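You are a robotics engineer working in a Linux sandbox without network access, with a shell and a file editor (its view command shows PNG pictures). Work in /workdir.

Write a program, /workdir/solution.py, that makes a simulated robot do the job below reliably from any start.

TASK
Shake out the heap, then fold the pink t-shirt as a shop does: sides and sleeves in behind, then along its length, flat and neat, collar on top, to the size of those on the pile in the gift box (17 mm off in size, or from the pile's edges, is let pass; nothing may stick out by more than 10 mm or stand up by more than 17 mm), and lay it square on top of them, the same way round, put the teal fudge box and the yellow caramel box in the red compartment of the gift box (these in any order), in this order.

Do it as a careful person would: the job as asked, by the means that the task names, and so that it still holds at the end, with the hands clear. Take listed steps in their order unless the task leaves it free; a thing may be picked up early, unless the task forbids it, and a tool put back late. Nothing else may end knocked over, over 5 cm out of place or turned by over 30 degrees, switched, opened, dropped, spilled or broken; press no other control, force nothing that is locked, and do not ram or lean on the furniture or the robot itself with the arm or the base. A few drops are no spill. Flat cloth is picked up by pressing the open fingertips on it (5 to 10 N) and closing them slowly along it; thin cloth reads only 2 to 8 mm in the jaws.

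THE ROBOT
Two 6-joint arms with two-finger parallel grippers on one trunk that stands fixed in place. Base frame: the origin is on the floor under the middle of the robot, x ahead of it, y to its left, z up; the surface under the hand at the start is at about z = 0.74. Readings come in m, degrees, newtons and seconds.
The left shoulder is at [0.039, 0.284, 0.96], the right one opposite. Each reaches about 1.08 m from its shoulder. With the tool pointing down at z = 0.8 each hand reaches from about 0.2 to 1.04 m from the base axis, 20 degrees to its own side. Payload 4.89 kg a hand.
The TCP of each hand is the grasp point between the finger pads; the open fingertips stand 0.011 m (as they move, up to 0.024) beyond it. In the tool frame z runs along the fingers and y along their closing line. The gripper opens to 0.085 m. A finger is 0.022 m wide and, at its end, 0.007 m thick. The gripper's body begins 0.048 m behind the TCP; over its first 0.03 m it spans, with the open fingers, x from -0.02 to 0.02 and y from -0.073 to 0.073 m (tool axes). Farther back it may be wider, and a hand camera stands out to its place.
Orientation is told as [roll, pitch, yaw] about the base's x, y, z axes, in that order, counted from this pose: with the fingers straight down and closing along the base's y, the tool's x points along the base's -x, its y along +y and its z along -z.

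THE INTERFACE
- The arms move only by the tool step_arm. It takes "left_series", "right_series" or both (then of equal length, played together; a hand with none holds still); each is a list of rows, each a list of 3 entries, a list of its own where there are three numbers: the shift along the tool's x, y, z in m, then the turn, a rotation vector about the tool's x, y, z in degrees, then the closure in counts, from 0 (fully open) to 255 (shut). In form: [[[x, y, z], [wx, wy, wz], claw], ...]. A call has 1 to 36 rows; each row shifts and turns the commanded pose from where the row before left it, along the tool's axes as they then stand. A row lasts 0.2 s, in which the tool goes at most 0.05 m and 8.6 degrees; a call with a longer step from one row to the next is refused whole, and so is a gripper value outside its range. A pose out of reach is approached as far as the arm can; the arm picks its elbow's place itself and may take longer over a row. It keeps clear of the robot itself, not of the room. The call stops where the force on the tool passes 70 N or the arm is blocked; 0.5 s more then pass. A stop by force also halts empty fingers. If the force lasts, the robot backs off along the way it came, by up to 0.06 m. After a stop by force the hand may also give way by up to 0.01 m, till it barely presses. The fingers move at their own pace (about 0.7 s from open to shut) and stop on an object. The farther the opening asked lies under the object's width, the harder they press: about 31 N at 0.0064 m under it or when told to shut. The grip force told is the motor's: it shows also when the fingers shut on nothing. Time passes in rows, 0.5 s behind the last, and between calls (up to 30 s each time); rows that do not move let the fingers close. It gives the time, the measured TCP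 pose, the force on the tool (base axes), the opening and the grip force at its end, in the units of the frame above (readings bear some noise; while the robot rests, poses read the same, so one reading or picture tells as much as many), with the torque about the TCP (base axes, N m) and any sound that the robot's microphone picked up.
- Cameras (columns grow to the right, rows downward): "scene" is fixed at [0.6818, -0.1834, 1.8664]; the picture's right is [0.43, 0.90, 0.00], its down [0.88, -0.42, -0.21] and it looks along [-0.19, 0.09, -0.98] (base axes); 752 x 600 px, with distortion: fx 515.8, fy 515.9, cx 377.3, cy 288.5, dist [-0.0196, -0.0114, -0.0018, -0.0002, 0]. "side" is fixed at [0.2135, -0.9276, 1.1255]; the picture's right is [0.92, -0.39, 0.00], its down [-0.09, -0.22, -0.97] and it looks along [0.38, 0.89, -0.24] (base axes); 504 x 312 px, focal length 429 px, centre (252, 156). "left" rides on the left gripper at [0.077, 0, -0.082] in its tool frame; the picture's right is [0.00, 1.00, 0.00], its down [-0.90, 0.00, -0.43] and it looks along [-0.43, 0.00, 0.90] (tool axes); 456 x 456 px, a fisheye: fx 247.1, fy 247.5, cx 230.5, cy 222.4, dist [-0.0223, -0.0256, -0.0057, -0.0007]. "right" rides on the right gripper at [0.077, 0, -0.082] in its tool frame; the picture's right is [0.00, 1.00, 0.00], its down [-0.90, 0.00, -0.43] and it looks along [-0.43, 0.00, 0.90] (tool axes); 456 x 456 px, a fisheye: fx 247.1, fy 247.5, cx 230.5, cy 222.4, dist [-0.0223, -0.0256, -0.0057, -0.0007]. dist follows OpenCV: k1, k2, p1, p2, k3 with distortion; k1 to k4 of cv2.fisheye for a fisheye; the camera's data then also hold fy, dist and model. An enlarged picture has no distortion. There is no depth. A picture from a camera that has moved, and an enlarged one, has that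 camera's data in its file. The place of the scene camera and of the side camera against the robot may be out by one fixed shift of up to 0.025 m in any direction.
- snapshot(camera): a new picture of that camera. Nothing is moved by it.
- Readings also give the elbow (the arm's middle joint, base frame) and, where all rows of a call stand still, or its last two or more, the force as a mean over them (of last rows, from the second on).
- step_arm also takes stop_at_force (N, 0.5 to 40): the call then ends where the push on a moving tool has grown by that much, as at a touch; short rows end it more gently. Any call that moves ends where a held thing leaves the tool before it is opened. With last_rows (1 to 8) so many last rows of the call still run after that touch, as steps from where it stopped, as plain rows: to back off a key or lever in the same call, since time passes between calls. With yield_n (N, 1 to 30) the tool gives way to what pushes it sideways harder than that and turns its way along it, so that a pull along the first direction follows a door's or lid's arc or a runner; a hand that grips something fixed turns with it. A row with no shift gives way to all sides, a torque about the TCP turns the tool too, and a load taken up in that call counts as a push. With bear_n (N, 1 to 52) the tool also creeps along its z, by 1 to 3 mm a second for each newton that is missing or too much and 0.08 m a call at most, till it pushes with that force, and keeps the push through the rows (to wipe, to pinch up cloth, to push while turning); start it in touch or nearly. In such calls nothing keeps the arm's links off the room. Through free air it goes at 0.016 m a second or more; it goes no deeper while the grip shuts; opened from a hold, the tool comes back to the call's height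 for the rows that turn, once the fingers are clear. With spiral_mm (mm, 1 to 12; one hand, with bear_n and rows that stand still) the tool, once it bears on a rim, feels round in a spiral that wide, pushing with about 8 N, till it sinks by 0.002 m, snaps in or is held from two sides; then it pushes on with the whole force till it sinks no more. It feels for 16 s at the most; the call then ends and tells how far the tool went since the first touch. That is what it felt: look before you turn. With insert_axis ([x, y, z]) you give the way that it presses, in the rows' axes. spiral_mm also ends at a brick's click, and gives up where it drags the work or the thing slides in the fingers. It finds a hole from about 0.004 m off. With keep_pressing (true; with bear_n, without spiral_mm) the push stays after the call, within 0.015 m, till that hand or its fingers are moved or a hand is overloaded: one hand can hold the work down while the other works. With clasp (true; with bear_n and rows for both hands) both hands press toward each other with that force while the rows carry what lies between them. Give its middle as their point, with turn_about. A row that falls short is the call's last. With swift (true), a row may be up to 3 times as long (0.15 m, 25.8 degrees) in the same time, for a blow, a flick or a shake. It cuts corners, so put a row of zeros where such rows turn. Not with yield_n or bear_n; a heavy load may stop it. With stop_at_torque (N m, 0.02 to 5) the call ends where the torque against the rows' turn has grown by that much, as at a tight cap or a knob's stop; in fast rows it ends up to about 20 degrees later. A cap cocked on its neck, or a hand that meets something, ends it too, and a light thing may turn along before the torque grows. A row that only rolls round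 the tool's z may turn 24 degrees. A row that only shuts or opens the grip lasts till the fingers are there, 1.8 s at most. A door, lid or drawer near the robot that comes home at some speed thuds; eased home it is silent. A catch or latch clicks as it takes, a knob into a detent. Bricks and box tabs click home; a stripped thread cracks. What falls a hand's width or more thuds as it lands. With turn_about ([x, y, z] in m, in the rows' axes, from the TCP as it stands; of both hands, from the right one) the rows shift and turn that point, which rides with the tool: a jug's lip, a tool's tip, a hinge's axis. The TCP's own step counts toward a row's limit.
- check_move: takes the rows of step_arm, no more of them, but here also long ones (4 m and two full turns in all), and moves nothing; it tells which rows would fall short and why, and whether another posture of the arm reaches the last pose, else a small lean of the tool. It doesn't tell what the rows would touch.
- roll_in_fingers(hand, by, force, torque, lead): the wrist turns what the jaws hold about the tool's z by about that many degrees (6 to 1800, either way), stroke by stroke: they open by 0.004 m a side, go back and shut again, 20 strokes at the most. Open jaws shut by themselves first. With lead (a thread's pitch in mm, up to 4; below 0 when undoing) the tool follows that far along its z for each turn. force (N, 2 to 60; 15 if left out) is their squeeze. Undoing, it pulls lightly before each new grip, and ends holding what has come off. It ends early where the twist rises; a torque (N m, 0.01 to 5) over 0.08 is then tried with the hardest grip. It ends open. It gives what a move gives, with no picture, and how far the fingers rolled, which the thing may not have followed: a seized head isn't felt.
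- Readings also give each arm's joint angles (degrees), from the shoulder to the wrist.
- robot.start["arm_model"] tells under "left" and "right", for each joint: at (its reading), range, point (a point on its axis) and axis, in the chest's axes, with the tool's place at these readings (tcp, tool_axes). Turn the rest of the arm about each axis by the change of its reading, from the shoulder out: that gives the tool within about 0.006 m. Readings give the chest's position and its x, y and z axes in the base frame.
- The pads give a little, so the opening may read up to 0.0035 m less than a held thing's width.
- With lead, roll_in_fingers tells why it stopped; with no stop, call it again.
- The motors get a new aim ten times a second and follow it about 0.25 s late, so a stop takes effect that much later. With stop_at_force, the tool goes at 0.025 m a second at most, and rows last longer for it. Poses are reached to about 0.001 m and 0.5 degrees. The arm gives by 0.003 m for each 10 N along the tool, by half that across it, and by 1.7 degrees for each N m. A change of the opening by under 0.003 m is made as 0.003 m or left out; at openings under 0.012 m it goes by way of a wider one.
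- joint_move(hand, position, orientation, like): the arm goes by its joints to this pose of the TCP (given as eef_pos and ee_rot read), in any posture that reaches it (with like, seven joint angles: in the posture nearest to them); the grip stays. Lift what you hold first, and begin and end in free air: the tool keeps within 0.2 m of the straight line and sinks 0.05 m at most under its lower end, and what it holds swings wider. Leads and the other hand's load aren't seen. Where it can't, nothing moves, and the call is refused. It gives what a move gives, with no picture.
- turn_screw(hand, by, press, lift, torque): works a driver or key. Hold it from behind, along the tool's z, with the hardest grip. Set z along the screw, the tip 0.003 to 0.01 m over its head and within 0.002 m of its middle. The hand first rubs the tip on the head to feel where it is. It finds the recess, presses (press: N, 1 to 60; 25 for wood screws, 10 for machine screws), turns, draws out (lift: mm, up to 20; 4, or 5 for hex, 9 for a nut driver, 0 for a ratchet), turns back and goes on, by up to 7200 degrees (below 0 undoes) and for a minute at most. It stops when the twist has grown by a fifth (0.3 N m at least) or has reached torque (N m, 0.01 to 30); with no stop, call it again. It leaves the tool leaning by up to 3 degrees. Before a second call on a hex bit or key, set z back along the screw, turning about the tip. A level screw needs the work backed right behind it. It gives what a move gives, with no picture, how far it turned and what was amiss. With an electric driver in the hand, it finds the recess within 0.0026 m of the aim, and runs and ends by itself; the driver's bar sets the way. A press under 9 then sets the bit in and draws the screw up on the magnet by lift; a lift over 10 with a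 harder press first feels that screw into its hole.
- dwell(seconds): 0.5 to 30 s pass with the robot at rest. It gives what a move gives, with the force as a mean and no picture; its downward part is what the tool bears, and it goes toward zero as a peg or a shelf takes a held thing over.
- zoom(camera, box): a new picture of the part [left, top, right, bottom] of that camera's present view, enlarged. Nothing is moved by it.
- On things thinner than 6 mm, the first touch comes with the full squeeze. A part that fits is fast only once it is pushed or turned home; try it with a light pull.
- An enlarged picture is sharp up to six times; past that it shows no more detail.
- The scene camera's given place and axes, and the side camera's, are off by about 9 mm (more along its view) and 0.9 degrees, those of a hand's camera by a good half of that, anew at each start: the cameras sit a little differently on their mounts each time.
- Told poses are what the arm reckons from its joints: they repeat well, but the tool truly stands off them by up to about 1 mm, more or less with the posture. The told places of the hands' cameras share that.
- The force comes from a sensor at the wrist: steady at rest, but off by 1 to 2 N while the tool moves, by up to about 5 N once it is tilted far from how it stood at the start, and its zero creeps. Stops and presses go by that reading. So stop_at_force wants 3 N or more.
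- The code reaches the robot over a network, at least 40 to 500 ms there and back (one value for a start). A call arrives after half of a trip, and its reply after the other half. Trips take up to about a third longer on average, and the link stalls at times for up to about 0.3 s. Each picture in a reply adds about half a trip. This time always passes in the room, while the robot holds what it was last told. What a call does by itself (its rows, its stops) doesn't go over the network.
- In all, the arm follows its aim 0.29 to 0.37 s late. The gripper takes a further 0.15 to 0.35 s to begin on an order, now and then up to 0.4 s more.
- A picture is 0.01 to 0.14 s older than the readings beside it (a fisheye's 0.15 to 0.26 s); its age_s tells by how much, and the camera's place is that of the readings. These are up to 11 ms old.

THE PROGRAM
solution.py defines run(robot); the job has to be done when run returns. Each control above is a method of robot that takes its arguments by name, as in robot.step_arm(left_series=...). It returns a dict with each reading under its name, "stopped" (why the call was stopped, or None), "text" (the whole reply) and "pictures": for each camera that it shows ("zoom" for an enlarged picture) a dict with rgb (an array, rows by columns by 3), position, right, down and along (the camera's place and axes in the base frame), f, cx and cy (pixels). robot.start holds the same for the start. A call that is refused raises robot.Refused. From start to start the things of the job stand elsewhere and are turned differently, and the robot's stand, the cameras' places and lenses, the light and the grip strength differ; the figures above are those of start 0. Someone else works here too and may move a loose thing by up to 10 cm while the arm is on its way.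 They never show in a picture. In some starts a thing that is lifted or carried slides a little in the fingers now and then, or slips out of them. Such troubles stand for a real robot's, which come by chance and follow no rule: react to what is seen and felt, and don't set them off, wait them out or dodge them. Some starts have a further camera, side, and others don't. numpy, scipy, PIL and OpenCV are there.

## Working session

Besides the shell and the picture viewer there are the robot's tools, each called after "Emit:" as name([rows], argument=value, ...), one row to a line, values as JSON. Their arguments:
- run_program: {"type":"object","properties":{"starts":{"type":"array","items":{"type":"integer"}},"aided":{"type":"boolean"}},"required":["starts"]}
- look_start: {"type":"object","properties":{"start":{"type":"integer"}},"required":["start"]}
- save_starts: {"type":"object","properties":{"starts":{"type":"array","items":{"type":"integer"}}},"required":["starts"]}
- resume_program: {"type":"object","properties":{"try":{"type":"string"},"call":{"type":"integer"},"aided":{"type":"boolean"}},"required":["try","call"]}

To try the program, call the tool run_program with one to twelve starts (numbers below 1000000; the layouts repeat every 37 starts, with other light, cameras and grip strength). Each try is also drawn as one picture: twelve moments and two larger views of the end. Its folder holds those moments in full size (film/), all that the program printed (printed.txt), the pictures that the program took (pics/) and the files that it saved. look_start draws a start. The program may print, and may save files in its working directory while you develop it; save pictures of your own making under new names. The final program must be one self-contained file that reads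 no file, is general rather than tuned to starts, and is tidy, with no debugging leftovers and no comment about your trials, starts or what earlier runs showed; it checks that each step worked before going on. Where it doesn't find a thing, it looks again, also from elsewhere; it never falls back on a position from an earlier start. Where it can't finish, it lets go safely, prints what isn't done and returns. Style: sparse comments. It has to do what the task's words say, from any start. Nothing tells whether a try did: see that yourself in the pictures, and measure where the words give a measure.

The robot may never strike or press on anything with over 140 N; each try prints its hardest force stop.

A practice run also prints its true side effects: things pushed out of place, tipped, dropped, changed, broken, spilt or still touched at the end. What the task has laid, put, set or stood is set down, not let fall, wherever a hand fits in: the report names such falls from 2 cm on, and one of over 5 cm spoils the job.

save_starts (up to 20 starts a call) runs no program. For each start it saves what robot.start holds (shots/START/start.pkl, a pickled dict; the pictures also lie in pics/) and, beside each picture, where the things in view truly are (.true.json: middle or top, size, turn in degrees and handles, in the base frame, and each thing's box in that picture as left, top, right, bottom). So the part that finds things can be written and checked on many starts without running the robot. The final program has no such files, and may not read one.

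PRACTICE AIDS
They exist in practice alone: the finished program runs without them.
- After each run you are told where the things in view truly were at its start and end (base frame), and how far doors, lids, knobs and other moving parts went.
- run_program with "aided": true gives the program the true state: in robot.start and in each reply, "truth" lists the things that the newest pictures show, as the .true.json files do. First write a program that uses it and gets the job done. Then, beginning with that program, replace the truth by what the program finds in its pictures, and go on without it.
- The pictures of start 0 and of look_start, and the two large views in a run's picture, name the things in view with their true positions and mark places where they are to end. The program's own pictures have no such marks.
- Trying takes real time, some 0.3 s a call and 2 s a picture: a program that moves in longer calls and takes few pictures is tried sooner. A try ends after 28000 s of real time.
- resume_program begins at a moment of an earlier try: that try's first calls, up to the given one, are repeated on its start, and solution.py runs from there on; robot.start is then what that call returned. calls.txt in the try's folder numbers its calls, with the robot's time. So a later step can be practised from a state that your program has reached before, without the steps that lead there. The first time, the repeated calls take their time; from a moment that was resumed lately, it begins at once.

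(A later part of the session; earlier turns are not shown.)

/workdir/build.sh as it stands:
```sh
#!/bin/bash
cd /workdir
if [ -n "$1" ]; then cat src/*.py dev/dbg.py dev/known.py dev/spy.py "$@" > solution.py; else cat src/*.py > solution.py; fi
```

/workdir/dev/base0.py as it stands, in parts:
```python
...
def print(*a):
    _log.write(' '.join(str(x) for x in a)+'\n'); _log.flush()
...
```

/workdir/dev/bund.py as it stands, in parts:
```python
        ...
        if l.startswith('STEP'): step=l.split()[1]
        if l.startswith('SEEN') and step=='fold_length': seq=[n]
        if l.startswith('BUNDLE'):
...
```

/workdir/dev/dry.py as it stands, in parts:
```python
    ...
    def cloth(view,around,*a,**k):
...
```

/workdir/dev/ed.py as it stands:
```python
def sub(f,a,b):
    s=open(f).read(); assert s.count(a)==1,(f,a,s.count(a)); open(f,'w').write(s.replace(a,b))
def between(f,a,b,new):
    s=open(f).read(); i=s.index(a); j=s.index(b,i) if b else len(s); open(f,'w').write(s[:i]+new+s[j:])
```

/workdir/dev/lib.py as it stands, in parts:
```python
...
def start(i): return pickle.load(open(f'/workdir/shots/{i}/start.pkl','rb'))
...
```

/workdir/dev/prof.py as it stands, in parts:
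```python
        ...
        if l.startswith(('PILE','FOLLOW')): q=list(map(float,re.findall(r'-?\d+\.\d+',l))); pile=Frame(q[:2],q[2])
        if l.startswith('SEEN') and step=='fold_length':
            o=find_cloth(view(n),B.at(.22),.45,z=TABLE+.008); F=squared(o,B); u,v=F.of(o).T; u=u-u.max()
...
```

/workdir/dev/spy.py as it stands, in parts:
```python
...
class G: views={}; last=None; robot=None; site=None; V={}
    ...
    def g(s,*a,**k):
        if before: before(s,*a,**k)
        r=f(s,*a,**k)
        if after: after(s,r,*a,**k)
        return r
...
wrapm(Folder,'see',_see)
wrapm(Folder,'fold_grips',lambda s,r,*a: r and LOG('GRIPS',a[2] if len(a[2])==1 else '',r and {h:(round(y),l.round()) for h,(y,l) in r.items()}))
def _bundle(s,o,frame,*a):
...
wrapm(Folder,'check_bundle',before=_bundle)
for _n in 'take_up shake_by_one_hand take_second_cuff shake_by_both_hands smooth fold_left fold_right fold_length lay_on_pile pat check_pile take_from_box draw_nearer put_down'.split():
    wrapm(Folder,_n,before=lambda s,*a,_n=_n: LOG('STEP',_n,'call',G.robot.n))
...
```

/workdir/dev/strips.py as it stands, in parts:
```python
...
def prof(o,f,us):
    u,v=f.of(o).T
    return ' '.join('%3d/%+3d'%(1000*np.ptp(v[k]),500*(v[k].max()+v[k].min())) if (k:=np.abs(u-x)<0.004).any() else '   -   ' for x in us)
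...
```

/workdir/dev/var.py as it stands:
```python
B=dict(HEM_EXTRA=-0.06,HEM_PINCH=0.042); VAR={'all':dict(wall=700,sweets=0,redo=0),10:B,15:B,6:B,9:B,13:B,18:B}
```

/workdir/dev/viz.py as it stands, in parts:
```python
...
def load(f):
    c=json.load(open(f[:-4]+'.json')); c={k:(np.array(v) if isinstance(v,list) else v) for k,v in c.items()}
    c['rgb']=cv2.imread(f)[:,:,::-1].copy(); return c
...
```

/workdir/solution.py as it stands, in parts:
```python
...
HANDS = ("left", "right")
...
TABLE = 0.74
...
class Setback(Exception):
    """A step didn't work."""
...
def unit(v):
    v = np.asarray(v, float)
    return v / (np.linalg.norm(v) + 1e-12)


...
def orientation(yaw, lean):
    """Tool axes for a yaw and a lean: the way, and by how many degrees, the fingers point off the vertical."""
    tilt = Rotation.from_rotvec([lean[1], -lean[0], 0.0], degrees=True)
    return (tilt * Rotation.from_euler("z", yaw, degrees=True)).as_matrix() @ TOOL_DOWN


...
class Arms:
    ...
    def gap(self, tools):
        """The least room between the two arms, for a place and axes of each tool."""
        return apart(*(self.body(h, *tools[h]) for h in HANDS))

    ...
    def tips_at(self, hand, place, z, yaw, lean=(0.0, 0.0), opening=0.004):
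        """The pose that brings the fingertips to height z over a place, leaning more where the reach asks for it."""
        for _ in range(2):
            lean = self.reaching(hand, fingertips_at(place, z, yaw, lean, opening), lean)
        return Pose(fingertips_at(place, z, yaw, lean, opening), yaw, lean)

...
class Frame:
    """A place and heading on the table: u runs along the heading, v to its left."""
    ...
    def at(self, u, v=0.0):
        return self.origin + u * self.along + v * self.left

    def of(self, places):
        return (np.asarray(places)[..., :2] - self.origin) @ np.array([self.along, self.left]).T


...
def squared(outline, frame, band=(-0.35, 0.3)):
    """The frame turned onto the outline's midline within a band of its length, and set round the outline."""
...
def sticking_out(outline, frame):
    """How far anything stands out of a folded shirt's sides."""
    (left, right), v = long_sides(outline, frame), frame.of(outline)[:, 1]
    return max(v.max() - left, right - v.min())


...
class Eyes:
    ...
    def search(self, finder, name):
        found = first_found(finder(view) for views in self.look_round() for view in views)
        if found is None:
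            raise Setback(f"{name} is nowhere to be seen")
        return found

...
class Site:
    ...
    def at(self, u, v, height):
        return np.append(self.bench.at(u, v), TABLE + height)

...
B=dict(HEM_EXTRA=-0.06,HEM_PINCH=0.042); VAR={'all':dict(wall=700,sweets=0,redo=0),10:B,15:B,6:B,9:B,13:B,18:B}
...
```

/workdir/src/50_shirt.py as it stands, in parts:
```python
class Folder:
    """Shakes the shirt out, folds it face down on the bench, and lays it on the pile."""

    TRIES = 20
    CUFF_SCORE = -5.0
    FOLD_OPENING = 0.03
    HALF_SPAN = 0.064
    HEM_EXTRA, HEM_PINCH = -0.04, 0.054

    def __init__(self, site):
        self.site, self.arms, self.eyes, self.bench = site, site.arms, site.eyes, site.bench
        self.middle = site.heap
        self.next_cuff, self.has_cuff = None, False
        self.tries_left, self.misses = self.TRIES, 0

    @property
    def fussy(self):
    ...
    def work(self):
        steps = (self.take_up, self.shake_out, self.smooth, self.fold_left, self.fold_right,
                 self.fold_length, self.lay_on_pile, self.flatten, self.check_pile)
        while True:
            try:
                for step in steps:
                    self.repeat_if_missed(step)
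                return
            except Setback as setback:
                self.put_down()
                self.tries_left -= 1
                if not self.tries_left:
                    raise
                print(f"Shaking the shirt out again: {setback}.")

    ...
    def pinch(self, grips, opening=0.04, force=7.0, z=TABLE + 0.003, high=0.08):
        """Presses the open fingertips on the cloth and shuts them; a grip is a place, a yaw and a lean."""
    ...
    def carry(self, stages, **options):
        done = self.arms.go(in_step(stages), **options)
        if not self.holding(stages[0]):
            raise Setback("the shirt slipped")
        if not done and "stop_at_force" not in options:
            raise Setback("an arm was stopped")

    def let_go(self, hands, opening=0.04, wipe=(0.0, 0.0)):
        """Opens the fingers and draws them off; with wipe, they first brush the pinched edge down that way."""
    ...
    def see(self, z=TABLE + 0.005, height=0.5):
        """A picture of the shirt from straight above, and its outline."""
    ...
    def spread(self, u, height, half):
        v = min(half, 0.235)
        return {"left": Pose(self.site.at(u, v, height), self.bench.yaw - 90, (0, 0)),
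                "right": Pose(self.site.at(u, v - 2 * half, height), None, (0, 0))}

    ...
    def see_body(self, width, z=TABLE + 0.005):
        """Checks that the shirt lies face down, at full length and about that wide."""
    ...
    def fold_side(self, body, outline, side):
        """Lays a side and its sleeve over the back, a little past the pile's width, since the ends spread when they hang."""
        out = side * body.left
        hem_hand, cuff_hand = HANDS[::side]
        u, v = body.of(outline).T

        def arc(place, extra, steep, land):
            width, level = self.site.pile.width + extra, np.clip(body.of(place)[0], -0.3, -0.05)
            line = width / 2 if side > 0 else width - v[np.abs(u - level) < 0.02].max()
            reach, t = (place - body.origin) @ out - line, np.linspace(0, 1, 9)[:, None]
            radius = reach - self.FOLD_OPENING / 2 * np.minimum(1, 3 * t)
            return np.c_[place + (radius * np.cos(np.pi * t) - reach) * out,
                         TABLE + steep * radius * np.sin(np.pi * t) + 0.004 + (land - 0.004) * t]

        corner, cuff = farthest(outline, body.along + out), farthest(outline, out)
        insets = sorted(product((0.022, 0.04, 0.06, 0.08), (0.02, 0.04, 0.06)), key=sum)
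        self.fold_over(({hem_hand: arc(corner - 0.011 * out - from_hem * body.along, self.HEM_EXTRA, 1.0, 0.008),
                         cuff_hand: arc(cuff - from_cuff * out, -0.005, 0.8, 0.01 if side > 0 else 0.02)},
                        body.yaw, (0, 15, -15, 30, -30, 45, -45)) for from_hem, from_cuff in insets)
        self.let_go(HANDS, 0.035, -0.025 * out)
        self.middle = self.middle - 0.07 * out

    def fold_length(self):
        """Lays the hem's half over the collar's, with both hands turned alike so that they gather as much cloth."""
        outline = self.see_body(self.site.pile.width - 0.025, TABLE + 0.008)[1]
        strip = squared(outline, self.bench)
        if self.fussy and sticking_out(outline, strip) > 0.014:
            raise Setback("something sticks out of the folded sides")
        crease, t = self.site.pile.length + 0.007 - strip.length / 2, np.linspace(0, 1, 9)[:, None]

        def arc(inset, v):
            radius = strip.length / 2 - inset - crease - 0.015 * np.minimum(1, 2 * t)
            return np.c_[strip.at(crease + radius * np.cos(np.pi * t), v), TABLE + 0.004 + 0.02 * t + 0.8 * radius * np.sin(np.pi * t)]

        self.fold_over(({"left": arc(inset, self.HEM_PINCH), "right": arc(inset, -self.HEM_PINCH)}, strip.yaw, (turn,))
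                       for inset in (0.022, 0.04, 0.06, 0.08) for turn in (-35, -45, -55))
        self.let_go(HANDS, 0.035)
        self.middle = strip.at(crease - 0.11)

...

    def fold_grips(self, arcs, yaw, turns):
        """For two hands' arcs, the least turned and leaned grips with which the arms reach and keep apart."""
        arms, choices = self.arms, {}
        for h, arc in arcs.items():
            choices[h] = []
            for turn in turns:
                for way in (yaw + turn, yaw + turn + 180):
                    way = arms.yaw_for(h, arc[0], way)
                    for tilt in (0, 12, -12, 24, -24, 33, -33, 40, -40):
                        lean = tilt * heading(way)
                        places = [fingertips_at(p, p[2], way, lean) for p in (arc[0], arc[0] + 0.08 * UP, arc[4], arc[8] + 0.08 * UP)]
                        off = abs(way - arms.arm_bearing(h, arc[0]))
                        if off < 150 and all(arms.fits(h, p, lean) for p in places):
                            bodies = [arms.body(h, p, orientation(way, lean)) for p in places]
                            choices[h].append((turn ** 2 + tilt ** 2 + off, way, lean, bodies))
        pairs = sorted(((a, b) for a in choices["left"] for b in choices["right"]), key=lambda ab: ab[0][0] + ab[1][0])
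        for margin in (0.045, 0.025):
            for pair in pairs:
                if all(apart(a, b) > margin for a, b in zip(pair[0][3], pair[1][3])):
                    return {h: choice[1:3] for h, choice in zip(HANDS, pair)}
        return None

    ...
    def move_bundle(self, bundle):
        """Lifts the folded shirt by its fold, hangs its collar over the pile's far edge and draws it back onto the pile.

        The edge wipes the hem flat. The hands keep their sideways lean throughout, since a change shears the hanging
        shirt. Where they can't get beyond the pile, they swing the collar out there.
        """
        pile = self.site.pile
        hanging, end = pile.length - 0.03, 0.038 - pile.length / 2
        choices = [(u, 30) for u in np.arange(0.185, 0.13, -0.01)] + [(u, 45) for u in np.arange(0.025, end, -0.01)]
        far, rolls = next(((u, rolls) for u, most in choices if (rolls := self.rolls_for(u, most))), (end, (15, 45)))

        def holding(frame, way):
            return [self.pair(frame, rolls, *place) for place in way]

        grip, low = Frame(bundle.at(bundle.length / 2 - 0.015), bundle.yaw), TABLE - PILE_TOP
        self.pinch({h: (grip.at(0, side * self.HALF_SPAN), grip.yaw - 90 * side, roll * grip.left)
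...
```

```bash
cd /workdir && grep -n "arc(corner\|arc(cuff" runs/051_start270/solution.py | cut -c1-170; cat > /tmp/e.py <<'EOF'
exec(open('dev/ed.py').read())
f='src/50_shirt.py'
s=open(f).read()
a=s.index('    def fold_length(self):'); b=s.index('    def fold_grips(')
s=s[:a]+'''    def tuck_hem(self):
        """Turns the hem up as far as the last fold, which then holds it, so that the sides can't spread."""
        outline = self.see_body(self.site.pile.width - 0.015, TABLE + 0.008)[1]
        strip = squared(outline, self.bench)
        if self.fussy and sticking_out(outline, strip) > 0.014:
            raise Setback("something sticks out of the folded sides")
        self.fold_end(strip, self.TUCKED, self.FOLD_OPENING, 0.008)

    def fold_length(self):
        strip = squared(self.see(TABLE + 0.012, 0.42)[1], self.bench)
        if abs(strip.length - self.TUCKED) > 0.03:
            raise Setback("its hem doesn't stay up")
        self.fold_end(strip, self.site.pile.length - 0.027, 0.045, 0.018)

    def fold_end(self, strip, length, opening, land):
        """Folds the strip to a length, with both hands turned alike so that they gather as much cloth."""
        crease, t = length - strip.length / 2, np.linspace(0, 1, 9)[:, None]

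        def arc(inset, v):
            radius = strip.length / 2 - inset - crease - (opening / 2 - 0.003) * np.minimum(1, 3 * t)
            return np.c_[strip.at(crease + radius * np.cos(np.pi * t), v), TABLE + 0.004 + land * t + 0.9 * radius * np.sin(np.pi * t)]

        self.fold_over((({"left": arc(inset, self.HALF_SPAN), "right": arc(inset, -self.HALF_SPAN)}, strip.yaw + turn, (0,))
                        for inset in opening / 3 + np.arange(0, 0.05, 0.02) for turn in (-90, -75, -60, -45, -35)), opening, 30)
        self.let_go(HANDS)
        self.middle = strip.at(crease - length / 2)

    def fold_over(self, plans, opening=FOLD_OPENING, pitch=0):
        """Pinches the cloth and leads it along the arcs of the first plan that the arms can follow.

        With a pitch, the fingers come to point back at the crease by that much, so that the edge lands flat.
        """
        for arcs, yaw, turns in plans:
            grips = self.fold_grips(arcs, yaw, turns)
            if grips:
                self.pinch({h: (arcs[h][0, :2], *grips[h]) for h in HANDS}, opening, 3 + 135 * opening)
                ways = {}
                for h, (way, lean) in grips.items():
                    back = unit(arcs[h][0, :2] - arcs[h][8, :2])
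                    sweep = np.clip(pitch - lean @ back, 0, pitch) * back
                    ways[h] = [self.arms.tips_at(h, p, p[2], way, lean + k / 8 * sweep) for k, p in enumerate(arcs[h])]
                return self.carry([{h: ways[h][k] for h in HANDS} for k in range(1, 9)], step=0.04)
        raise Setback("the arms can't both get at it")

'''+s[b:]
open(f,'w').write(s)
sub(f,"    HEM_EXTRA, HEM_PINCH = -0.04, 0.054\n","    TUCKED = 0.293\n    HEM_EXTRA, CUFF_EXTRA = -0.015, 0.003\n")
sub(f,"self.fold_right,\n                 self.fold_length,","self.fold_right,\n                 self.tuck_hem, self.fold_length,")
sub(f,"out, -0.005, 0.8,","out, self.CUFF_EXTRA, 0.8,")
sub(f,"0.038 - pile.length / 2","0.034 - pile.length / 2")
sub('dev/spy.py',"fold_right fold_length","fold_right tuck_hem fold_length")
sub('dev/spy.py',"a[2] if len(a[2])==1 else ''","round(a[1]) if len(a[2])==1 else ''")
sub('dev/prof.py',"step=='fold_length'","step=='tuck_hem'")
sub('dev/bund.py',"if l.startswith('SEEN') and step=='fold_length': seq=[n]","if l.startswith('SEEN') and step=='fold_length': seq=[n]")
EOF
python3 /tmp/e.py; cat > /tmp/t.py <<'EOF'
import glob,re,pickle,types
exec(''.join(open(f).read() for f in sorted(glob.glob('/workdir/src/*.py'))))
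seen={}
for d in sorted(glob.glob('/workdir/runs/04[5-9]_start*')+glob.glob('/workdir/runs/05[012]_start*')):
    try: t=open(d+'/log.txt').read()
    except: continue
    m=re.search(r'STYLE.*',t)
    if m: seen[int(d.split('start')[1])%37]=list(map(float,re.findall(r'-?[\d.]+',m[0])))
st=pickle.load(open(glob.glob('/workdir/shots/*/start.pkl')[0],'rb'))
for k,q in sorted(seen.items()):
    A=Arms(types.SimpleNamespace(start=st)); F=Folder.__new__(Folder); F.arms=A; B=Frame(q[1:3],q[3]); out=[]
    F.pinch=lambda g,*a: out.append((round(float(q[0]-B.of(g['left'][0])[0]),3),{h:(round(x[1]),x[2].round().tolist()) for h,x in g.items()}))
    F.carry=lambda s,**k: out.append(round(min(A.gap({h:(p[h].p,orientation(p[h].yaw,p[h].lean)) for h in HANDS}) for p in s),3)); F.let_go=lambda *a:0
    try:
        F.fold_end(Frame(B.at(q[0]-.2125),B.yaw,.425,.175),.293,.03,.008)
        F.fold_end(Frame(B.at(q[0]-.425+.148),B.yaw,.296,.175),.202,.045,.018)
    except Setback as e: out.append(e)
    print(k,q[1:],*out)
EOF
python3 /tmp/t.py | tr -d "'[]{}" | sed 's/left/L/g;s/right/R/g;s/\.0,/,/g;s/\.0)/)/g'
```

```text
1147:        self.fold_over(({hem_hand: arc(corner - 0.011 * out - from_hem * body.along, -0.018, 1.0, 0.008),
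1148:                         cuff_hand: arc(cuff - from_cuff * out, -0.009, 0.8, 0.01 if side > 0 else 0.02)},
2 0.491, -0.187, 1.0 (0.01, L: (-74, 9, -32), R: (106, -0, 0)) 0.092 (0.144, L: (-89, 0, -0), R: (91, -0, 12)) 0.06
4 0.343, -0.28, -1.0 (0.01, L: (-91, -0, -24), R: (89, 0, 0)) 0.08 (0.144, L: (-91, -0, -0), R: (89, 0, 12)) 0.06
6 0.376, -0.204, 0.0 (0.01, L: (-90, 0, -12), R: (90, 0, 0)) 0.06 (0.144, L: (-90, 0, -0), R: (90, 0, 12)) 0.06
7 0.352, -0.087, 0.0 (0.01, L: (-90, 0, -0), R: (90, 0, 12)) 0.06 (0.144, L: (-90, 0, -0), R: (90, 0, 12)) 0.06
9 0.351, -0.149, -1.0 (0.01, L: (-91, -0, -0), R: (89, 0, 12)) 0.06 (0.144, L: (-91, -0, -0), R: (89, 0, 12)) 0.06
10 0.429, -0.113, -1.0 (0.01, L: (-91, -0, -12), R: (89, 0, 0)) 0.06 (0.144, L: (-91, -0, -0), R: (89, 0, 12)) 0.06
11 0.352, -0.15, 0.0 (0.01, L: (-90, 0, -0), R: (90, 0, 12)) 0.06 (0.144, L: (-90, 0, -0), R: (90, -0, 12)) 0.06
13 0.352, -0.209, 0.0 (0.01, L: (-90, 0, -12), R: (90, 0, 0)) 0.06 (0.144, L: (-90, 0, -0), R: (90, 0, 12)) 0.06
15 0.574, -0.142, -1.0 (0.01, L: (-61, 19, -35), R: (119, 12, -21)) 0.046 (0.144, L: (-91, -0, -12), R: (89, 0, 0)) 0.06
16 0.35, -0.223, 0.0 (0.01, L: (-90, 0, -12), R: (90, -0, 0)) 0.06 (0.144, L: (-90, 0, -0), R: (90, 0, 12)) 0.06
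18 0.347, -0.128, 0.0 (0.01, L: (-90, 0, -0), R: (90, -0, 12)) 0.06 (0.144, L: (-90, 0, -0), R: (90, -0, 12)) 0.06
```

```bash
cd /workdir && echo "B=dict(TUCKED=0.283); VAR={'all':dict(wall=750,sweets=0,redo=0),10:B,1:B,5:B,12:B,17:B}" > dev/var.py && ./build.sh dev/end.py dev/var.py && timeout 500 python3 dev/dry.py 2 15 7 2>&1 | tail -8 | cut -c1-200
```

```text
Shaking the shirt out again: it doesn't lie flat.
Shaking the shirt out again: it doesn't lie flat.
Shaking the shirt out again: it doesn't lie flat.
Shaking the shirt out again: it doesn't lie flat.
Shaking the shirt out again: it doesn't lie flat.
Shaking the shirt out again: it doesn't lie flat.
Stopped, as it doesn't lie flat. Not done: folding the shirt and laying it on the pile, packing the teal fudge box, packing the yellow caramel box.
7 calls 1152 t 2402 ["SETBACK Setback it doesn't lie flat", "SETBACK Setback it doesn't lie flat", "SETBACK Setback it doesn't lie flat", "SETBACK Setback it doesn't lie flat", "SETBACK Setback it doe
```

```bash
cd /workdir && cat dev/dry.py | cut -c1-260
```

```text
"""dry run of solution.py with a kinematic robot and made-up outlines"""
import sys,os,numpy as np
sys.path.insert(0,'/workdir/dev')
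from fake import Fake,FLAT,STRIP,sym,poly
os.makedirs('/tmp/fk',exist_ok=True); os.chdir('/tmp/fk')
for i in sys.argv[1:]:
    g={}; exec(open('/workdir/solution.py').read(),g); R=Fake(int(i)); R.start.setdefault('truth',[])
    T={t['name']:t for t in R.start['truth']}; Frame=g['Frame']; P=T.get('folded white t-shirt')
    import json,glob
    for f in glob.glob(f'/workdir/shots/{i}/pics/*.true.json'):
        for t in json.load(open(f))['things']: T.setdefault(t['name'],t)
    if i=='2': T['folded white t-shirt']=dict(name='folded white t-shirt',centre=[1.045,0.103,0.783],yaw=-131.0)
    R.start['truth']=list(T.values()); P=T['folded white t-shirt']; pile=Frame(P['centre'],P['yaw']+90,.229,.189); comp=Frame(pile.at(-.163),P['yaw']+180,.242,.056)
    g['find_box']=lambda *a:(pile,comp); g['refind_compartment']=lambda *a: comp; g['find_table_edge']=lambda *a: None; g['shift_between']=lambda *a: None
    def who():
        f=sys._getframe(); n=[]
        while f: n.append(f.f_code.co_name); f=f.f_back
        return n
    def cloth(view,around,*a,**k):
        n=who(); S=g['G'].site
        if S is None or 'take_up' in n: return poly([(.1,.1),(.1,-.1),(-.1,-.1),(-.1,.1)])+T['pink t-shirt']['centre'][:2]
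        B=S.bench
        if 'check_pile' in n: q=STRIP*(.53,1)*(-1,1)-(.113,0); B=pile
        elif 'take_far_end' in n: q=poly([(.2,-.3),(.3,0),(.3,.17),(.15,0)])
        elif 'shake_out' in n or 'smooth' in n: q=FLAT+(0.4,0)
        elif 'fold_left' in n: q=FLAT+(S.hem_line+.02,0)
        elif 'fold_right' in n: q=FLAT+(S.hem_line+.02,0); q[:,1]=np.minimum(q[:,1],.092)
        elif 'fold_length' in n: q=STRIP+(S.hem_line+.02,0)
        else: q=STRIP*(.53,1)+(.24,0)
        return B.at(q[:,:1],q[:,1:])
    g['find_cloth']=cloth; g['print_area']=lambda *a: 0.004 if 'check_pile' in who() else 0.0
    g['Packer'].pack=lambda *a: None; g['top_of_cloth']=lambda *a: 0.82
    g['run'](R); t=open('log.txt').read()
    print(i,'calls',g['G'].robot.n,'t',round(R.t),[l for l in t.split('\n') if l.startswith(('SETB','  gap','GRIPS ('))][:6],t.split('STEP ')[-1].split('\n')[0])
```

```bash
cd /workdir && sed -i "s/        elif 'fold_length' in n: q=STRIP+(S.hem_line+.02,0)/        elif 'tuck_hem' in n: q=STRIP*(1,.95)+(S.hem_line+.02,0)\n        elif 'fold_length' in n: q=STRIP*(.68,.95)+(.31,0)/" dev/dry.py && timeout 500 python3 dev/dry.py 2 15 7 2>&1 | tail -4 | cut -c1-250
```

```text
2 calls 103 t 218 [] check_pile call 98
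15 calls 103 t 218 ['  gap 0.017'] check_pile call 98
7 calls 102 t 212 [] check_pile call 97
```

Emit:
run_program(starts=[446,454,459,444,445,447,449,452,456,458,461,463], aided=true)

```text
start 446: the program ran to its end; ended at 243 s after 101 calls; force stops 0; side effects: none; picture: runs/055_start446/film.png
truly, at the start (base frame, m): pink t-shirt middle [0.613, -0.433, 0.772], its own corners (two of the hem, then the upper outer ends) [[0.562, -0.493, 0.741], [0.606, -0.435, 0.741], [0.719, -0.466, 0.741], [0.52, -0.419, 0.741]], the middle of its top edge [0.688, -0.388, 0.745], 21% lying open; teal fudge box middle [0.905, 0.309, 0.76], turned -132.0 degrees; red compartment of the gift box top [0.923, 0.212, 0.752], turned -132.0 degrees; yellow caramel box middle [0.825, 0.22, 0.76], turned -132.0 degrees
truly, at the end (base frame, m): pink t-shirt middle [1.034, 0.109, 0.805], its own corners (two of the hem, then the upper outer ends) [[1.149, 0.139, 0.803], [1.039, 0.062, 0.795], [1.069, 0.031, 0.799], [1.096, 0.066, 0.795]], the middle of its top edge [1.13, 0.012, 0.779], 31% lying open; teal fudge box middle [0.905, 0.309, 0.76], turned -132.0 degrees; red compartment of the gift box top [0.923, 0.212, 0.752], turned -132.0 degrees; yellow caramel box middle [0.825, 0.22, 0.76], turned -132.0 degrees; folded white t-shirt middle [1.044, 0.103, 0.783], turned -131.0 degrees; present board middle [1.001, 0.143, 0.744], turned -132.0 degrees; brown gift box middle [1.025, 0.122, 0.762], turned -132.0 degrees; folded red t-shirt middle [1.053, 0.099, 0.762], turned -132.0 degrees
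Shaking the shirt out again: it isn't folded to size.

start 454: the program ran to its end; ended at 289 s after 114 calls; force stops 0; side effects: none; picture: runs/055_start454/film.png
truly, at the start (base frame, m): pink t-shirt middle [0.557, -0.312, 0.772], its own corners (two of the hem, then the upper outer ends) [[0.517, -0.381, 0.741], [0.55, -0.316, 0.741], [0.666, -0.326, 0.741], [0.462, -0.315, 0.741]], the middle of its top edge [0.622, -0.255, 0.745], 21% lying open; teal fudge box middle [0.841, 0.407, 0.76], turned 8.0 degrees; red compartment of the gift box top [0.848, 0.286, 0.752], turned -132.0 degrees; yellow caramel box middle [0.749, 0.293, 0.76], turned -132.0 degrees
truly, at the end (base frame, m): pink t-shirt middle [0.979, 0.17, 0.804], its own corners (two of the hem, then the upper outer ends) [[1.094, 0.162, 0.799], [0.973, 0.044, 0.801], [0.999, 0.079, 0.805], [1.02, 0.117, 0.8]], the middle of its top edge [1.073, 0.112, 0.782], 31% lying open; teal fudge box middle [0.841, 0.407, 0.76], turned 8.0 degrees; red compartment of the gift box top [0.848, 0.286, 0.752], turned -132.0 degrees; yellow caramel box middle [0.749, 0.293, 0.76], turned -132.0 degrees; folded white t-shirt middle [0.969, 0.176, 0.783], turned -131.0 degrees; folded red t-shirt middle [0.977, 0.172, 0.762], turned -132.0 degrees; brown gift box middle [0.949, 0.195, 0.762], turned -132.0 degrees; present board middle [0.925, 0.217, 0.744], turned -132.0 degrees
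Shaking the shirt out again: it isn't folded to size.

start 459: the program ran to its end; ended at 285 s after 118 calls; force stops 0; side effects: none; picture: runs/055_start459/film.png
truly, at the start (base frame, m): pink t-shirt middle [0.993, -0.368, 0.772], its own corners (two of the hem, then the upper outer ends) [[0.976, -0.445, 0.741], [0.988, -0.373, 0.741], [1.101, -0.347, 0.741], [0.904, -0.4, 0.741]], the middle of its top edge [1.037, -0.293, 0.745], 21% lying open; teal fudge box middle [0.626, 0.322, 0.76], turned -94.0 degrees; red compartment of the gift box top [0.701, 0.257, 0.752], turned -94.0 degrees; yellow caramel box middle [0.618, 0.202, 0.76], turned -94.0 degrees; present board middle [0.804, 0.25, 0.744], turned -94.0 degrees; brown gift box middle [0.836, 0.248, 0.762], turned -94.0 degrees; folded white t-shirt middle [0.863, 0.245, 0.783], turned -93.0 degrees; folded red t-shirt middle [0.869, 0.243, 0.762], turned -94.0 degrees
truly, at the end (base frame, m): pink t-shirt middle [0.859, 0.249, 0.806], its own corners (two of the hem, then the upper outer ends) [[0.916, 0.329, 0.796], [0.894, 0.208, 0.8], [0.949, 0.237, 0.798], [0.933, 0.249, 0.799]], the middle of its top edge [0.972, 0.237, 0.795], 29% lying open; teal fudge box middle [0.626, 0.322, 0.76], turned -94.0 degrees; red compartment of the gift box top [0.7, 0.257, 0.752], turned -94.0 degrees; yellow caramel box middle [0.618, 0.202, 0.76], turned -94.0 degrees

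start 444: the program ran to its end; ended at 158 s after 73 calls; force stops 0; side effects: none; picture: runs/055_start444/film.png
truly, at the start (base frame, m): pink t-shirt middle [0.827, -0.43, 0.772], its own corners (two of the hem, then the upper outer ends) [[0.842, -0.508, 0.741], [0.825, -0.437, 0.741], [0.919, -0.368, 0.741], [0.758, -0.495, 0.741]], the middle of its top edge [0.839, -0.344, 0.745], 21% lying open; teal fudge box middle [0.43, 0.329, 0.76], turned -94.0 degrees; red compartment of the gift box top [0.505, 0.264, 0.752], turned -94.0 degrees; yellow caramel box middle [0.409, 0.198, 0.76], turned -90.0 degrees; folded white t-shirt middle [0.668, 0.252, 0.783], turned -93.0 degrees; folded red t-shirt middle [0.674, 0.249, 0.762], turned -94.0 degrees; brown gift box middle [0.641, 0.255, 0.762], turned -94.0 degrees; present board middle [0.608, 0.257, 0.744], turned -94.0 degrees
truly, at the end (base frame, m): pink t-shirt middle [0.585, -0.139, 0.753], its own corners (two of the hem, then the upper outer ends) [[0.706, -0.167, 0.785], [0.583, -0.181, 0.75], [0.521, -0.123, 0.774], [0.482, -0.091, 0.756]], the middle of its top edge [0.423, -0.141, 0.742], 35% lying open; teal fudge box middle [0.43, 0.329, 0.76], turned -94.0 degrees; red compartment of the gift box top [0.505, 0.264, 0.752], turned -94.0 degrees; yellow caramel box middle [0.409, 0.198, 0.76], turned -90.0 degrees; present board middle [0.608, 0.257, 0.744], turned -94.0 degrees; folded white t-shirt middle [0.668, 0.252, 0.783], turned -93.0 degrees; brown gift box middle [0.641, 0.255, 0.762], turned -94.0 degrees; folded red t-shirt middle [0.674, 0.249, 0.762], turned -94.0 degrees
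Shaking the shirt out again: the shirt slipped.

start 445: the program ran to its end; ended at 248 s after 103 calls; force stops 0; side effects: none; picture: runs/055_start445/film.png
truly, at the start (base frame, m): pink t-shirt middle [0.726, -0.335, 0.772], its own corners (two of the hem, then the upper outer ends) [[0.715, -0.414, 0.741], [0.722, -0.341, 0.741], [0.833, -0.307, 0.741], [0.64, -0.373, 0.741]], the middle of its top edge [0.766, -0.258, 0.745], 21% lying open; teal fudge box middle [0.318, 0.33, 0.76], turned -87.0 degrees; red compartment of the gift box top [0.399, 0.274, 0.752], turned -87.0 degrees; yellow caramel box middle [0.324, 0.21, 0.76], turned -87.0 degrees; folded white t-shirt middle [0.562, 0.281, 0.783], turned -87.0 degrees; folded red t-shirt middle [0.571, 0.285, 0.762], turned -87.0 degrees; brown gift box middle [0.535, 0.281, 0.762], turned -87.0 degrees; present board middle [0.503, 0.279, 0.744], turned -87.0 degrees; red checked napkin middle [0.693, 0.713, 0.76], its own corners [[0.588, 0.736, 0.741], [0.643, 0.662, 0.741], [0.654, 0.633, 0.741], [0.805, 0.783, 0.741]], 26% lying open
truly, at the end (base frame, m): pink t-shirt middle [0.561, 0.283, 0.805], its own corners (two of the hem, then the upper outer ends) [[0.65, 0.354, 0.802], [0.607, 0.245, 0.809], [0.613, 0.258, 0.802], [0.591, 0.252, 0.814]], the middle of its top edge [0.677, 0.292, 0.794], 28% lying open; teal fudge box middle [0.318, 0.33, 0.76], turned -87.0 degrees; red compartment of the gift box top [0.399, 0.274, 0.752], turned -87.0 degrees; yellow caramel box middle [0.324, 0.21, 0.76], turned -87.0 degrees; folded white t-shirt middle [0.562, 0.281, 0.783], turned -87.0 degrees; brown gift box middle [0.535, 0.281, 0.762], turned -87.0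 degrees; folded red t-shirt middle [0.571, 0.285, 0.762], turned -87.0 degrees; present board middle [0.503, 0.279, 0.744], turned -87.0 degrees

start 447: the program ran to its end; ended at 220 s after 100 calls; force stops 0; side effects: none; picture: runs/055_start447/film.png
truly, at the start (base frame, m): pink t-shirt middle [0.744, -0.4, 0.772], its own corners (two of the hem, then the upper outer ends) [[0.751, -0.479, 0.741], [0.74, -0.407, 0.741], [0.841, -0.348, 0.741], [0.668, -0.458, 0.741]], the middle of its top edge [0.764, -0.316, 0.745], 20% lying open; teal fudge box middle [0.373, 0.288, 0.76], turned -81.0 degrees; red compartment of the gift box top [0.46, 0.241, 0.752], turned -81.0 degrees; yellow caramel box middle [0.392, 0.169, 0.76], turned -81.0 degrees; folded white t-shirt middle [0.621, 0.266, 0.783], turned -80.0 degrees; folded red t-shirt middle [0.629, 0.273, 0.762], turned -81.0 degrees; brown gift box middle [0.594, 0.263, 0.762], turned -81.0 degrees; present board middle [0.562, 0.258, 0.744], turned -81.0 degrees
truly, at the end (base frame, m): pink t-shirt middle [0.607, 0.264, 0.805], its own corners (two of the hem, then the upper outer ends) [[0.624, 0.28, 0.802], [0.681, 0.242, 0.804], [0.688, 0.272, 0.8], [0.604, 0.273, 0.801]], the middle of its top edge [0.735, 0.282, 0.794], 30% lying open; teal fudge box middle [0.373, 0.288, 0.76], turned -81.0 degrees; red compartment of the gift box top [0.46, 0.241, 0.752], turned -81.0 degrees; yellow caramel box middle [0.392, 0.169, 0.76], turned -81.0 degrees; folded white t-shirt middle [0.621, 0.266, 0.783], turned -80.0 degrees; folded red t-shirt middle [0.629, 0.273, 0.762], turned -81.0 degrees; brown gift box middle [0.594, 0.263, 0.762], turned -81.0 degrees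; present board middle [0.562, 0.258, 0.744], turned -81.0 degrees
Shaking the shirt out again: it isn't folded to size.

start 449: the program ran to its end; ended at 225 s after 100 calls; force stops 0; side effects: none; picture: runs/055_start449/film.png
truly, at the start (base frame, m): pink t-shirt middle [0.696, -0.319, 0.772], its own corners (two of the hem, then the upper outer ends) [[0.73, -0.391, 0.741], [0.696, -0.327, 0.741], [0.769, -0.237, 0.741], [0.646, -0.399, 0.741]], the middle of its top edge [0.686, -0.233, 0.745], 21% lying open; teal fudge box middle [0.335, 0.33, 0.76], turned -97.0 degrees; red compartment of the gift box top [0.406, 0.26, 0.752], turned -97.0 degrees; yellow caramel box middle [0.32, 0.254, 0.76], turned -177.0 degrees; folded white t-shirt middle [0.567, 0.239, 0.783], turned -97.0 degrees; folded red t-shirt middle [0.573, 0.233, 0.762], turned -97.0 degrees; brown gift box middle [0.541, 0.244, 0.762], turned -97.0 degrees; present board middle [0.508, 0.248, 0.744], turned -97.0 degrees; red checked napkin middle [0.693, 0.713, 0.76], its own corners [[0.588, 0.737, 0.741], [0.643, 0.662, 0.741], [0.654, 0.634, 0.741], [0.804, 0.783, 0.741]], 26% lying open
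truly, at the end (base frame, m): pink t-shirt middle [0.565, 0.243, 0.805], its own corners (two of the hem, then the upper outer ends) [[0.612, 0.284, 0.8], [0.648, 0.169, 0.802], [0.583, 0.222, 0.805], [0.614, 0.275, 0.806]], the middle of its top edge [0.684, 0.235, 0.794], 30% lying open; teal fudge box middle [0.335, 0.33, 0.76], turned -97.0 degrees; red compartment of the gift box top [0.406, 0.26, 0.752], turned -97.0 degrees; yellow caramel box middle [0.32, 0.254, 0.76], turned -177.0 degrees; folded white t-shirt middle [0.567, 0.239, 0.783], turned -97.0 degrees; folded red t-shirt middle [0.573, 0.233, 0.762], turned -97.0 degrees; brown gift box middle [0.54, 0.244, 0.762], turned -97.0 degrees; present board middle [0.508, 0.248, 0.744], turned -97.0 degrees
Shaking the shirt out again: it isn't folded to size.

start 452: the program ran to its end; ended at 335 s after 148 calls; force stops 0; side effects: none; picture: runs/055_start452/film.png
truly, at the start (base frame, m): pink t-shirt middle [0.854, -0.403, 0.772], its own corners (two of the hem, then the upper outer ends) [[0.889, -0.474, 0.741], [0.854, -0.41, 0.741], [0.926, -0.319, 0.741], [0.805, -0.483, 0.741]], the middle of its top edge [0.843, -0.316, 0.745], 20% lying open; teal fudge box middle [0.463, 0.277, 0.76], turned -88.0 degrees; red compartment of the gift box top [0.543, 0.219, 0.752], turned -88.0 degrees; yellow caramel box middle [0.467, 0.157, 0.76], turned -88.0 degrees; folded white t-shirt middle [0.706, 0.223, 0.783], turned -88.0 degrees; folded red t-shirt middle [0.715, 0.225, 0.762], turned -89.0 degrees; brown gift box middle [0.679, 0.223, 0.762], turned -88.0 degrees; present board middle [0.647, 0.222, 0.744], turned -88.0 degrees
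truly, at the end (base frame, m): pink t-shirt middle [0.684, 0.227, 0.804], its own corners (two of the hem, then the upper outer ends) [[0.709, 0.255, 0.801], [0.715, 0.214, 0.803], [0.756, 0.224, 0.795], [0.761, 0.248, 0.795]], the middle of its top edge [0.822, 0.243, 0.794], 31% lying open; teal fudge box middle [0.463, 0.277, 0.76], turned -88.0 degrees; red compartment of the gift box top [0.543, 0.219, 0.752], turned -88.0 degrees; yellow caramel box middle [0.467, 0.157, 0.76], turned -88.0 degrees; folded white t-shirt middle [0.706, 0.223, 0.783], turned -88.0 degrees; folded red t-shirt middle [0.715, 0.225, 0.762], turned -89.0 degrees; brown gift box middle [0.679, 0.223, 0.762], turned -88.0 degrees; present board middle [0.647, 0.222, 0.744], turned -88.0 degrees
Shaking the shirt out again: it isn't folded to size.

start 456: the program ran to its end; ended at 187 s after 85 calls; force stops 0; side effects: none; picture: runs/055_start456/film.png
truly, at the start (base frame, m): pink t-shirt middle [0.575, -0.413, 0.772], its own corners (two of the hem, then the upper outer ends) [[0.555, -0.49, 0.741], [0.57, -0.418, 0.741], [0.684, -0.397, 0.741], [0.485, -0.441, 0.741]], the middle of its top edge [0.623, -0.341, 0.745], 21% lying open; teal fudge box middle [0.27, 0.239, 0.76], turned -88.0 degrees; red compartment of the gift box top [0.351, 0.181, 0.752], turned -88.0 degrees; yellow caramel box middle [0.264, 0.135, 0.76], turned 62.0 degrees; folded white t-shirt middle [0.514, 0.185, 0.783], turned -88.0 degrees; folded red t-shirt middle [0.522, 0.186, 0.762], turned -89.0 degrees; brown gift box middle [0.487, 0.185, 0.762], turned -88.0 degrees; present board middle [0.454, 0.184, 0.744], turned -88.0 degrees
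truly, at the end (base frame, m): pink t-shirt middle [0.542, -0.229, 0.753], its own corners (two of the hem, then the upper outer ends) [[0.51, -0.207, 0.766], [0.519, -0.252, 0.763], [0.501, -0.289, 0.752], [0.526, -0.213, 0.755]], the middle of its top edge [0.395, -0.231, 0.742], 32% lying open; teal fudge box middle [0.27, 0.239, 0.76], turned -88.0 degrees; red compartment of the gift box top [0.351, 0.181, 0.752], turned -88.0 degrees; yellow caramel box middle [0.264, 0.135, 0.76], turned 62.0 degrees; folded white t-shirt middle [0.514, 0.185, 0.783], turned -88.0 degrees; folded red t-shirt middle [0.522, 0.186, 0.762], turned -89.0 degrees; brown gift box middle [0.487, 0.185, 0.762], turned -88.0 degrees; present board middle [0.454, 0.184, 0.744], turned -88.0 degrees
Shaking the shirt out again: it isn't folded to size.

start 458: the program ran to its end; ended at 210 s after 100 calls; force stops 0; side effects: none; picture: runs/055_start458/film.png
truly, at the start (base frame, m): pink t-shirt middle [0.652, -0.422, 0.772], its own corners (two of the hem, then the upper outer ends) [[0.676, -0.498, 0.741], [0.65, -0.43, 0.741], [0.736, -0.351, 0.741], [0.591, -0.494, 0.741]], the middle of its top edge [0.654, -0.336, 0.745], 21% lying open; teal fudge box middle [0.265, 0.289, 0.76], turned -26.0 degrees; red compartment of the gift box top [0.351, 0.235, 0.752], turned -94.0 degrees; yellow caramel box middle [0.258, 0.193, 0.76], turned 6.0 degrees; folded white t-shirt middle [0.514, 0.222, 0.783], turned -94.0 degrees; folded red t-shirt middle [0.52, 0.219, 0.762], turned -94.0 degrees; brown gift box middle [0.487, 0.225, 0.762], turned -94.0 degrees; present board middle [0.454, 0.228, 0.744], turned -94.0 degrees
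truly, at the end (base frame, m): pink t-shirt middle [0.513, 0.221, 0.805], its own corners (two of the hem, then the upper outer ends) [[0.607, 0.292, 0.798], [0.592, 0.143, 0.8], [0.513, 0.171, 0.806], [0.575, 0.232, 0.802]], the middle of its top edge [0.63, 0.193, 0.79], 30% lying open; teal fudge box middle [0.265, 0.289, 0.76], turned -26.0 degrees; red compartment of the gift box top [0.351, 0.235, 0.752], turned -94.0 degrees; yellow caramel box middle [0.258, 0.193, 0.76], turned 6.0 degrees; folded white t-shirt middle [0.514, 0.222, 0.783], turned -94.0 degrees; folded red t-shirt middle [0.52, 0.219, 0.762], turned -94.0 degrees; brown gift box middle [0.487, 0.225, 0.762], turned -94.0 degrees; present board middle [0.454, 0.228, 0.744], turned -94.0 degrees
Shaking the shirt out again: it isn't folded to size.

start 461: the program ran to its end; ended at 247 s after 123 calls; force stops 0; side effects: none; picture: runs/055_start461/film.png
truly, at the start (base frame, m): pink t-shirt middle [0.871, -0.382, 0.772], its own corners (two of the hem, then the upper outer ends) [[0.892, -0.459, 0.741], [0.869, -0.389, 0.741], [0.958, -0.314, 0.741], [0.807, -0.451, 0.741]], the middle of its top edge [0.877, -0.295, 0.745], 21% lying open; teal fudge box middle [0.472, 0.328, 0.76], turned -93.0 degrees; red compartment of the gift box top [0.548, 0.264, 0.752], turned -93.0 degrees; yellow caramel box middle [0.467, 0.208, 0.76], turned -93.0 degrees; folded white t-shirt middle [0.711, 0.255, 0.783], turned -92.0 degrees; present board middle [0.651, 0.259, 0.744], turned -93.0 degrees; brown gift box middle [0.684, 0.258, 0.762], turned -93.0 degrees; folded red t-shirt middle [0.717, 0.253, 0.762], turned -93.0 degrees
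truly, at the end (base frame, m): pink t-shirt middle [0.702, 0.256, 0.807], its own corners (two of the hem, then the upper outer ends) [[0.678, 0.321, 0.818], [0.746, 0.202, 0.811], [0.757, 0.228, 0.796], [0.729, 0.274, 0.809]], the middle of its top edge [0.83, 0.26, 0.794], 28% lying open; teal fudge box middle [0.472, 0.328, 0.76], turned -93.0 degrees; red compartment of the gift box top [0.548, 0.264, 0.752], turned -93.0 degrees; yellow caramel box middle [0.467, 0.208, 0.76], turned -93.0 degrees

start 463: the program ran to its end; ended at 242 s after 107 calls; force stops 0; side effects: none; picture: runs/055_start463/film.png
truly, at the start (base frame, m): pink t-shirt middle [0.718, -0.335, 0.772], its own corners (two of the hem, then the upper outer ends) [[0.749, -0.408, 0.741], [0.717, -0.343, 0.741], [0.794, -0.256, 0.741], [0.664, -0.413, 0.741]], the middle of its top edge [0.711, -0.249, 0.745], 21% lying open; teal fudge box middle [0.331, 0.388, 0.76], turned -96.0 degrees; red compartment of the gift box top [0.403, 0.321, 0.752], turned -96.0 degrees; yellow caramel box middle [0.318, 0.269, 0.76], turned -96.0 degrees; folded white t-shirt middle [0.565, 0.303, 0.783], turned -95.0 degrees; folded red t-shirt middle [0.57, 0.298, 0.762], turned -96.0 degrees; brown gift box middle [0.538, 0.307, 0.762], turned -96.0 degrees; present board middle [0.505, 0.31, 0.744], turned -96.0 degrees; red checked napkin middle [0.693, 0.713, 0.76], its own corners [[0.588, 0.736, 0.741], [0.643, 0.662, 0.741], [0.654, 0.633, 0.741], [0.805, 0.783, 0.741]], 26% lying open
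truly, at the end (base frame, m): pink t-shirt middle [0.561, 0.3, 0.805], its own corners (two of the hem, then the upper outer ends) [[0.641, 0.365, 0.801], [0.65, 0.239, 0.799], [0.592, 0.322, 0.801], [0.6, 0.24, 0.808]], the middle of its top edge [0.679, 0.26, 0.792], 30% lying open; teal fudge box middle [0.331, 0.388, 0.76], turned -96.0 degrees; red compartment of the gift box top [0.402, 0.32, 0.752], turned -96.0 degrees; yellow caramel box middle [0.318, 0.269, 0.76], turned -96.0 degrees; folded white t-shirt middle [0.565, 0.303, 0.783], turned -95.0 degrees; folded red t-shirt middle [0.57, 0.298, 0.762], turned -96.0 degrees; brown gift box middle [0.538, 0.307, 0.762], turned -96.0 degrees; present board middle [0.505, 0.31, 0.744], turned -96.0 degrees
Shaking the shirt out again: it isn't folded neatly.
```

```bash
cd /workdir; python3 dev/prof.py 055; grep -E "^(RESULT  |SETB|BUNDLE)" runs/055_start*/log.txt | tr -d '[],' | sed 's/runs.055_start//;s/.log.txt//' | cut -c1-160; python3 dev/bund.py 055
```

```text
445 170 171 172 176 177 181 185 | 172 176 186 188 191 185 [ 4. -4.  8. -1.]
446 167 171 174 177 175 178 180 | 164 182 183 192 195 191 [ 4. 18.  4.  5.]
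447 155 163 175 178 177 180 181 | 174 183 188 192 188 185 [ 3.  9. -0.  7.]
449 170 179 183 184 185 189 191 | 188 192 201 206 205 203 [ 7.  0. 12.  4.]
452 169 175 182 185 185 188 188 | 185 186 191 189 190 189 [ 6. 20.  5. -1.]
454 172 173 175 175 173 173 176 | 181 185 201 217 216 218 [10. -9. 23. 10.]
458 189 188 187 178 171 170 171 | 179 186 194 202 200 184 [ 5. -6. 14.  0.]
459 157 163 169 173 174 177 174 | 179 182 195 197 186 175 [ 2.  7. 10. -2.]
461 173 180 179 176 173 172 171 | 179 180 181 181 181 181 [ 5. -3. -0. -3.]
463 163 170 177 178 175 176 176 | 182 184 201 211 201 181 [ 4. -4. 13. 11.]
[167. 172. 176. 177. 176. 178. 179.] [178. 184. 192. 198. 195. 189.]
444:SETBACK Setback the shirt slipped
445:BUNDLE (0.4969-0.1242) yaw -0.4 size 0.2082 x 0.1841 out 0.0032 vs pile -0.0836 -0.4049 -3.1
445:RESULT  top 0.827 corners -103 85 -103 -76 110 -82 107 93 z 9 15 7 6 hem 92 68 43 -38 neck 115.   5.
445:BUNDLE (0.56490.2889) yaw 3.2 size 0.2273 x 0.1938 out 0.0066 vs pile 0.0039 0.0045 0.5
446:BUNDLE (0.6244-0.1833) yaw 5.8 size 0.2316 x 0.1833 out 0.0059 vs pile -0.1209 -0.4939 47.6
446:RESULT  top 0.825 corners -112 76 -121 -80 117 -98 114 86 z 15 16 -11 2 hem 56 96 23 -34 neck 125. -12.
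446:BUNDLE (1.03880.1085) yaw -42.2 size 0.2511 x 0.1975 out 0.0089 vs pile -0.0067 -0.0001 -0.4
446:SETBACK Setback it isn't folded to size
447:BUNDLE (0.4982-0.1770) yaw 4.4 size 0.2101 x 0.1854 out 0.0084 vs pile -0.1954 -0.4182 -5.3
447:RESULT  top 0.827 corners -120 85 -101 -83 94 -100 108 83 z 11 20 14 -3 hem 5 13 55 -34 neck 115.  -4.
447:BUNDLE (0.61480.2658) yaw 5.7 size 0.2441 x 0.1914 out 0.0046 vs pile -0.0059 -0.0014 -4.0
447:SETBACK Setback it isn't folded to size
449:BUNDLE (0.4893-0.1517) yaw 0.8 size 0.2098 x 0.1967 out 0.0059 vs pile -0.0333 -0.3991 7.3
449:RESULT  top 0.824 corners -88 -88 114 -86 102 99 -105 88 z 23 15 2 16 hem 39 50 89 -60 neck 117.  10.
449:BUNDLE (0.57140.2445) yaw -5.2 size 0.2357 x 0.2065 out 0.0032 vs pile 0.0035 0.0038 1.3
449:SETBACK Setback it isn't folded to size
452:SETBACK Missed the fingers closed on nothing
452:BUNDLE (0.5550-0.2196) yaw 6.9 size 0.2060 x 0.1939 out 0.0066 vs pile -0.1616 -0.438  5.3
452:RESULT  top 0.826 corners -132 90 -112 -89 99 -87 105 95 z 9 11 16 1 hem 4 32 9 -9 neck 117.  16.
452:BUNDLE (0.69680.2255) yaw 1.2 size 0.2537 x 0.1912 out 0.0017 vs pile -0.0074  0.003  -0.4
452:SETBACK Setback it isn't folded to size
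454:BUNDLE (0.5710-0.1352) yaw -1.5 size 0.2079 x 0.1904 out 0.0103 vs pile -0.0894 -0.4969 40.3
454:RESULT  top 0.826 corners -93 85 -85 -88 121 -88 105 116 z 9 11 9 9 hem 104 71 90 -97 neck 120.  20.
454:BUNDLE (0.97740.1730) yaw -39.2 size 0.2228 x 0.2184 out 0.0091 vs pile 0.0083 0.0036 2.6
454:SETBACK Setback it isn't folded to size
456:BUNDLE (0.5222-0.2279) yaw 0.6 size 0.2757 x 0.1792 out 0.0047 vs pile -0.0021 -0.4119 -0.8
456:SETBACK Setback it isn't folded to size
458:BUNDLE (0.5011-0.1866) yaw 1.8 size 0.2122 x 0.1993 out 0.0167 vs pile  0.0136 -0.4093 5.6
458:RESULT  top 0.825 corners -97 -86 113 -86 116 78 -99 85 z 9 7 5 12 hem 88 76 83 -73 neck 118. -21.
458:BUNDLE (0.52010.2266) yaw 0.1 size 0.2291 x 0.2020 out 0.0069 vs pile 0.0052 0.0043 3.9
458:SETBACK Setback it isn't folded to size
459:SETBACK Missed its cuff was out of reach
459:BUNDLE (0.7039-0.1452) yaw 10.3 size 0.2441 x 0.1809 out 0.0064 vs pile -0.1319 -0.3997 14.1
459:RESULT  top 0.833 corners -103 -87 87 -66 117 83 -114 82 z 11 13 -10 6 hem 49 87 33 -35 neck 109.  -2.
459:BUNDLE (0.86060.2502) yaw -1.6 size 0.2411 x 0.1965 out 0.0096 vs pile -0.0018  0.0053 2.2
461:SETBACK Missed the fingers closed on nothing
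461:BUNDLE (0.5695-0.1399) yaw 1.1 size 0.2121 x 0.1894 out 0.0126 vs pile -0.1176 -0.4035 4.5
461:RESULT  top 0.831 corners -107 78 -100 -84 110 -84 100 95 z 8 17 -1 -4 hem -35 65 37 -52 neck 119.   9.
461:BUNDLE (0.71460.2571) yaw -3.3 size 0.2327 x 0.1858 out 0.0034 vs pile 0.0042 0.0013 0.0
463:SETBACK Missed the fingers closed on nothing
463:BUNDLE (0.4920-0.0822) yaw 0.7 size 0.2111 x 0.1857 out 0.0076 vs pile -0.029 -0.391 7.1
463:RESULT  top 0.824 corners -102 -83 106 -98 115 66 -106 76 z 18 -7 3 15 hem 70 68 90 -56 neck 117. -33.
463:BUNDLE (0.56840.3049) yaw -7.7 size 0.2307 x 0.2127 out 0.0142 vs pile 0.0041 0.0021 -1.4
463:SETBACK Setback it isn't folded neatly
```

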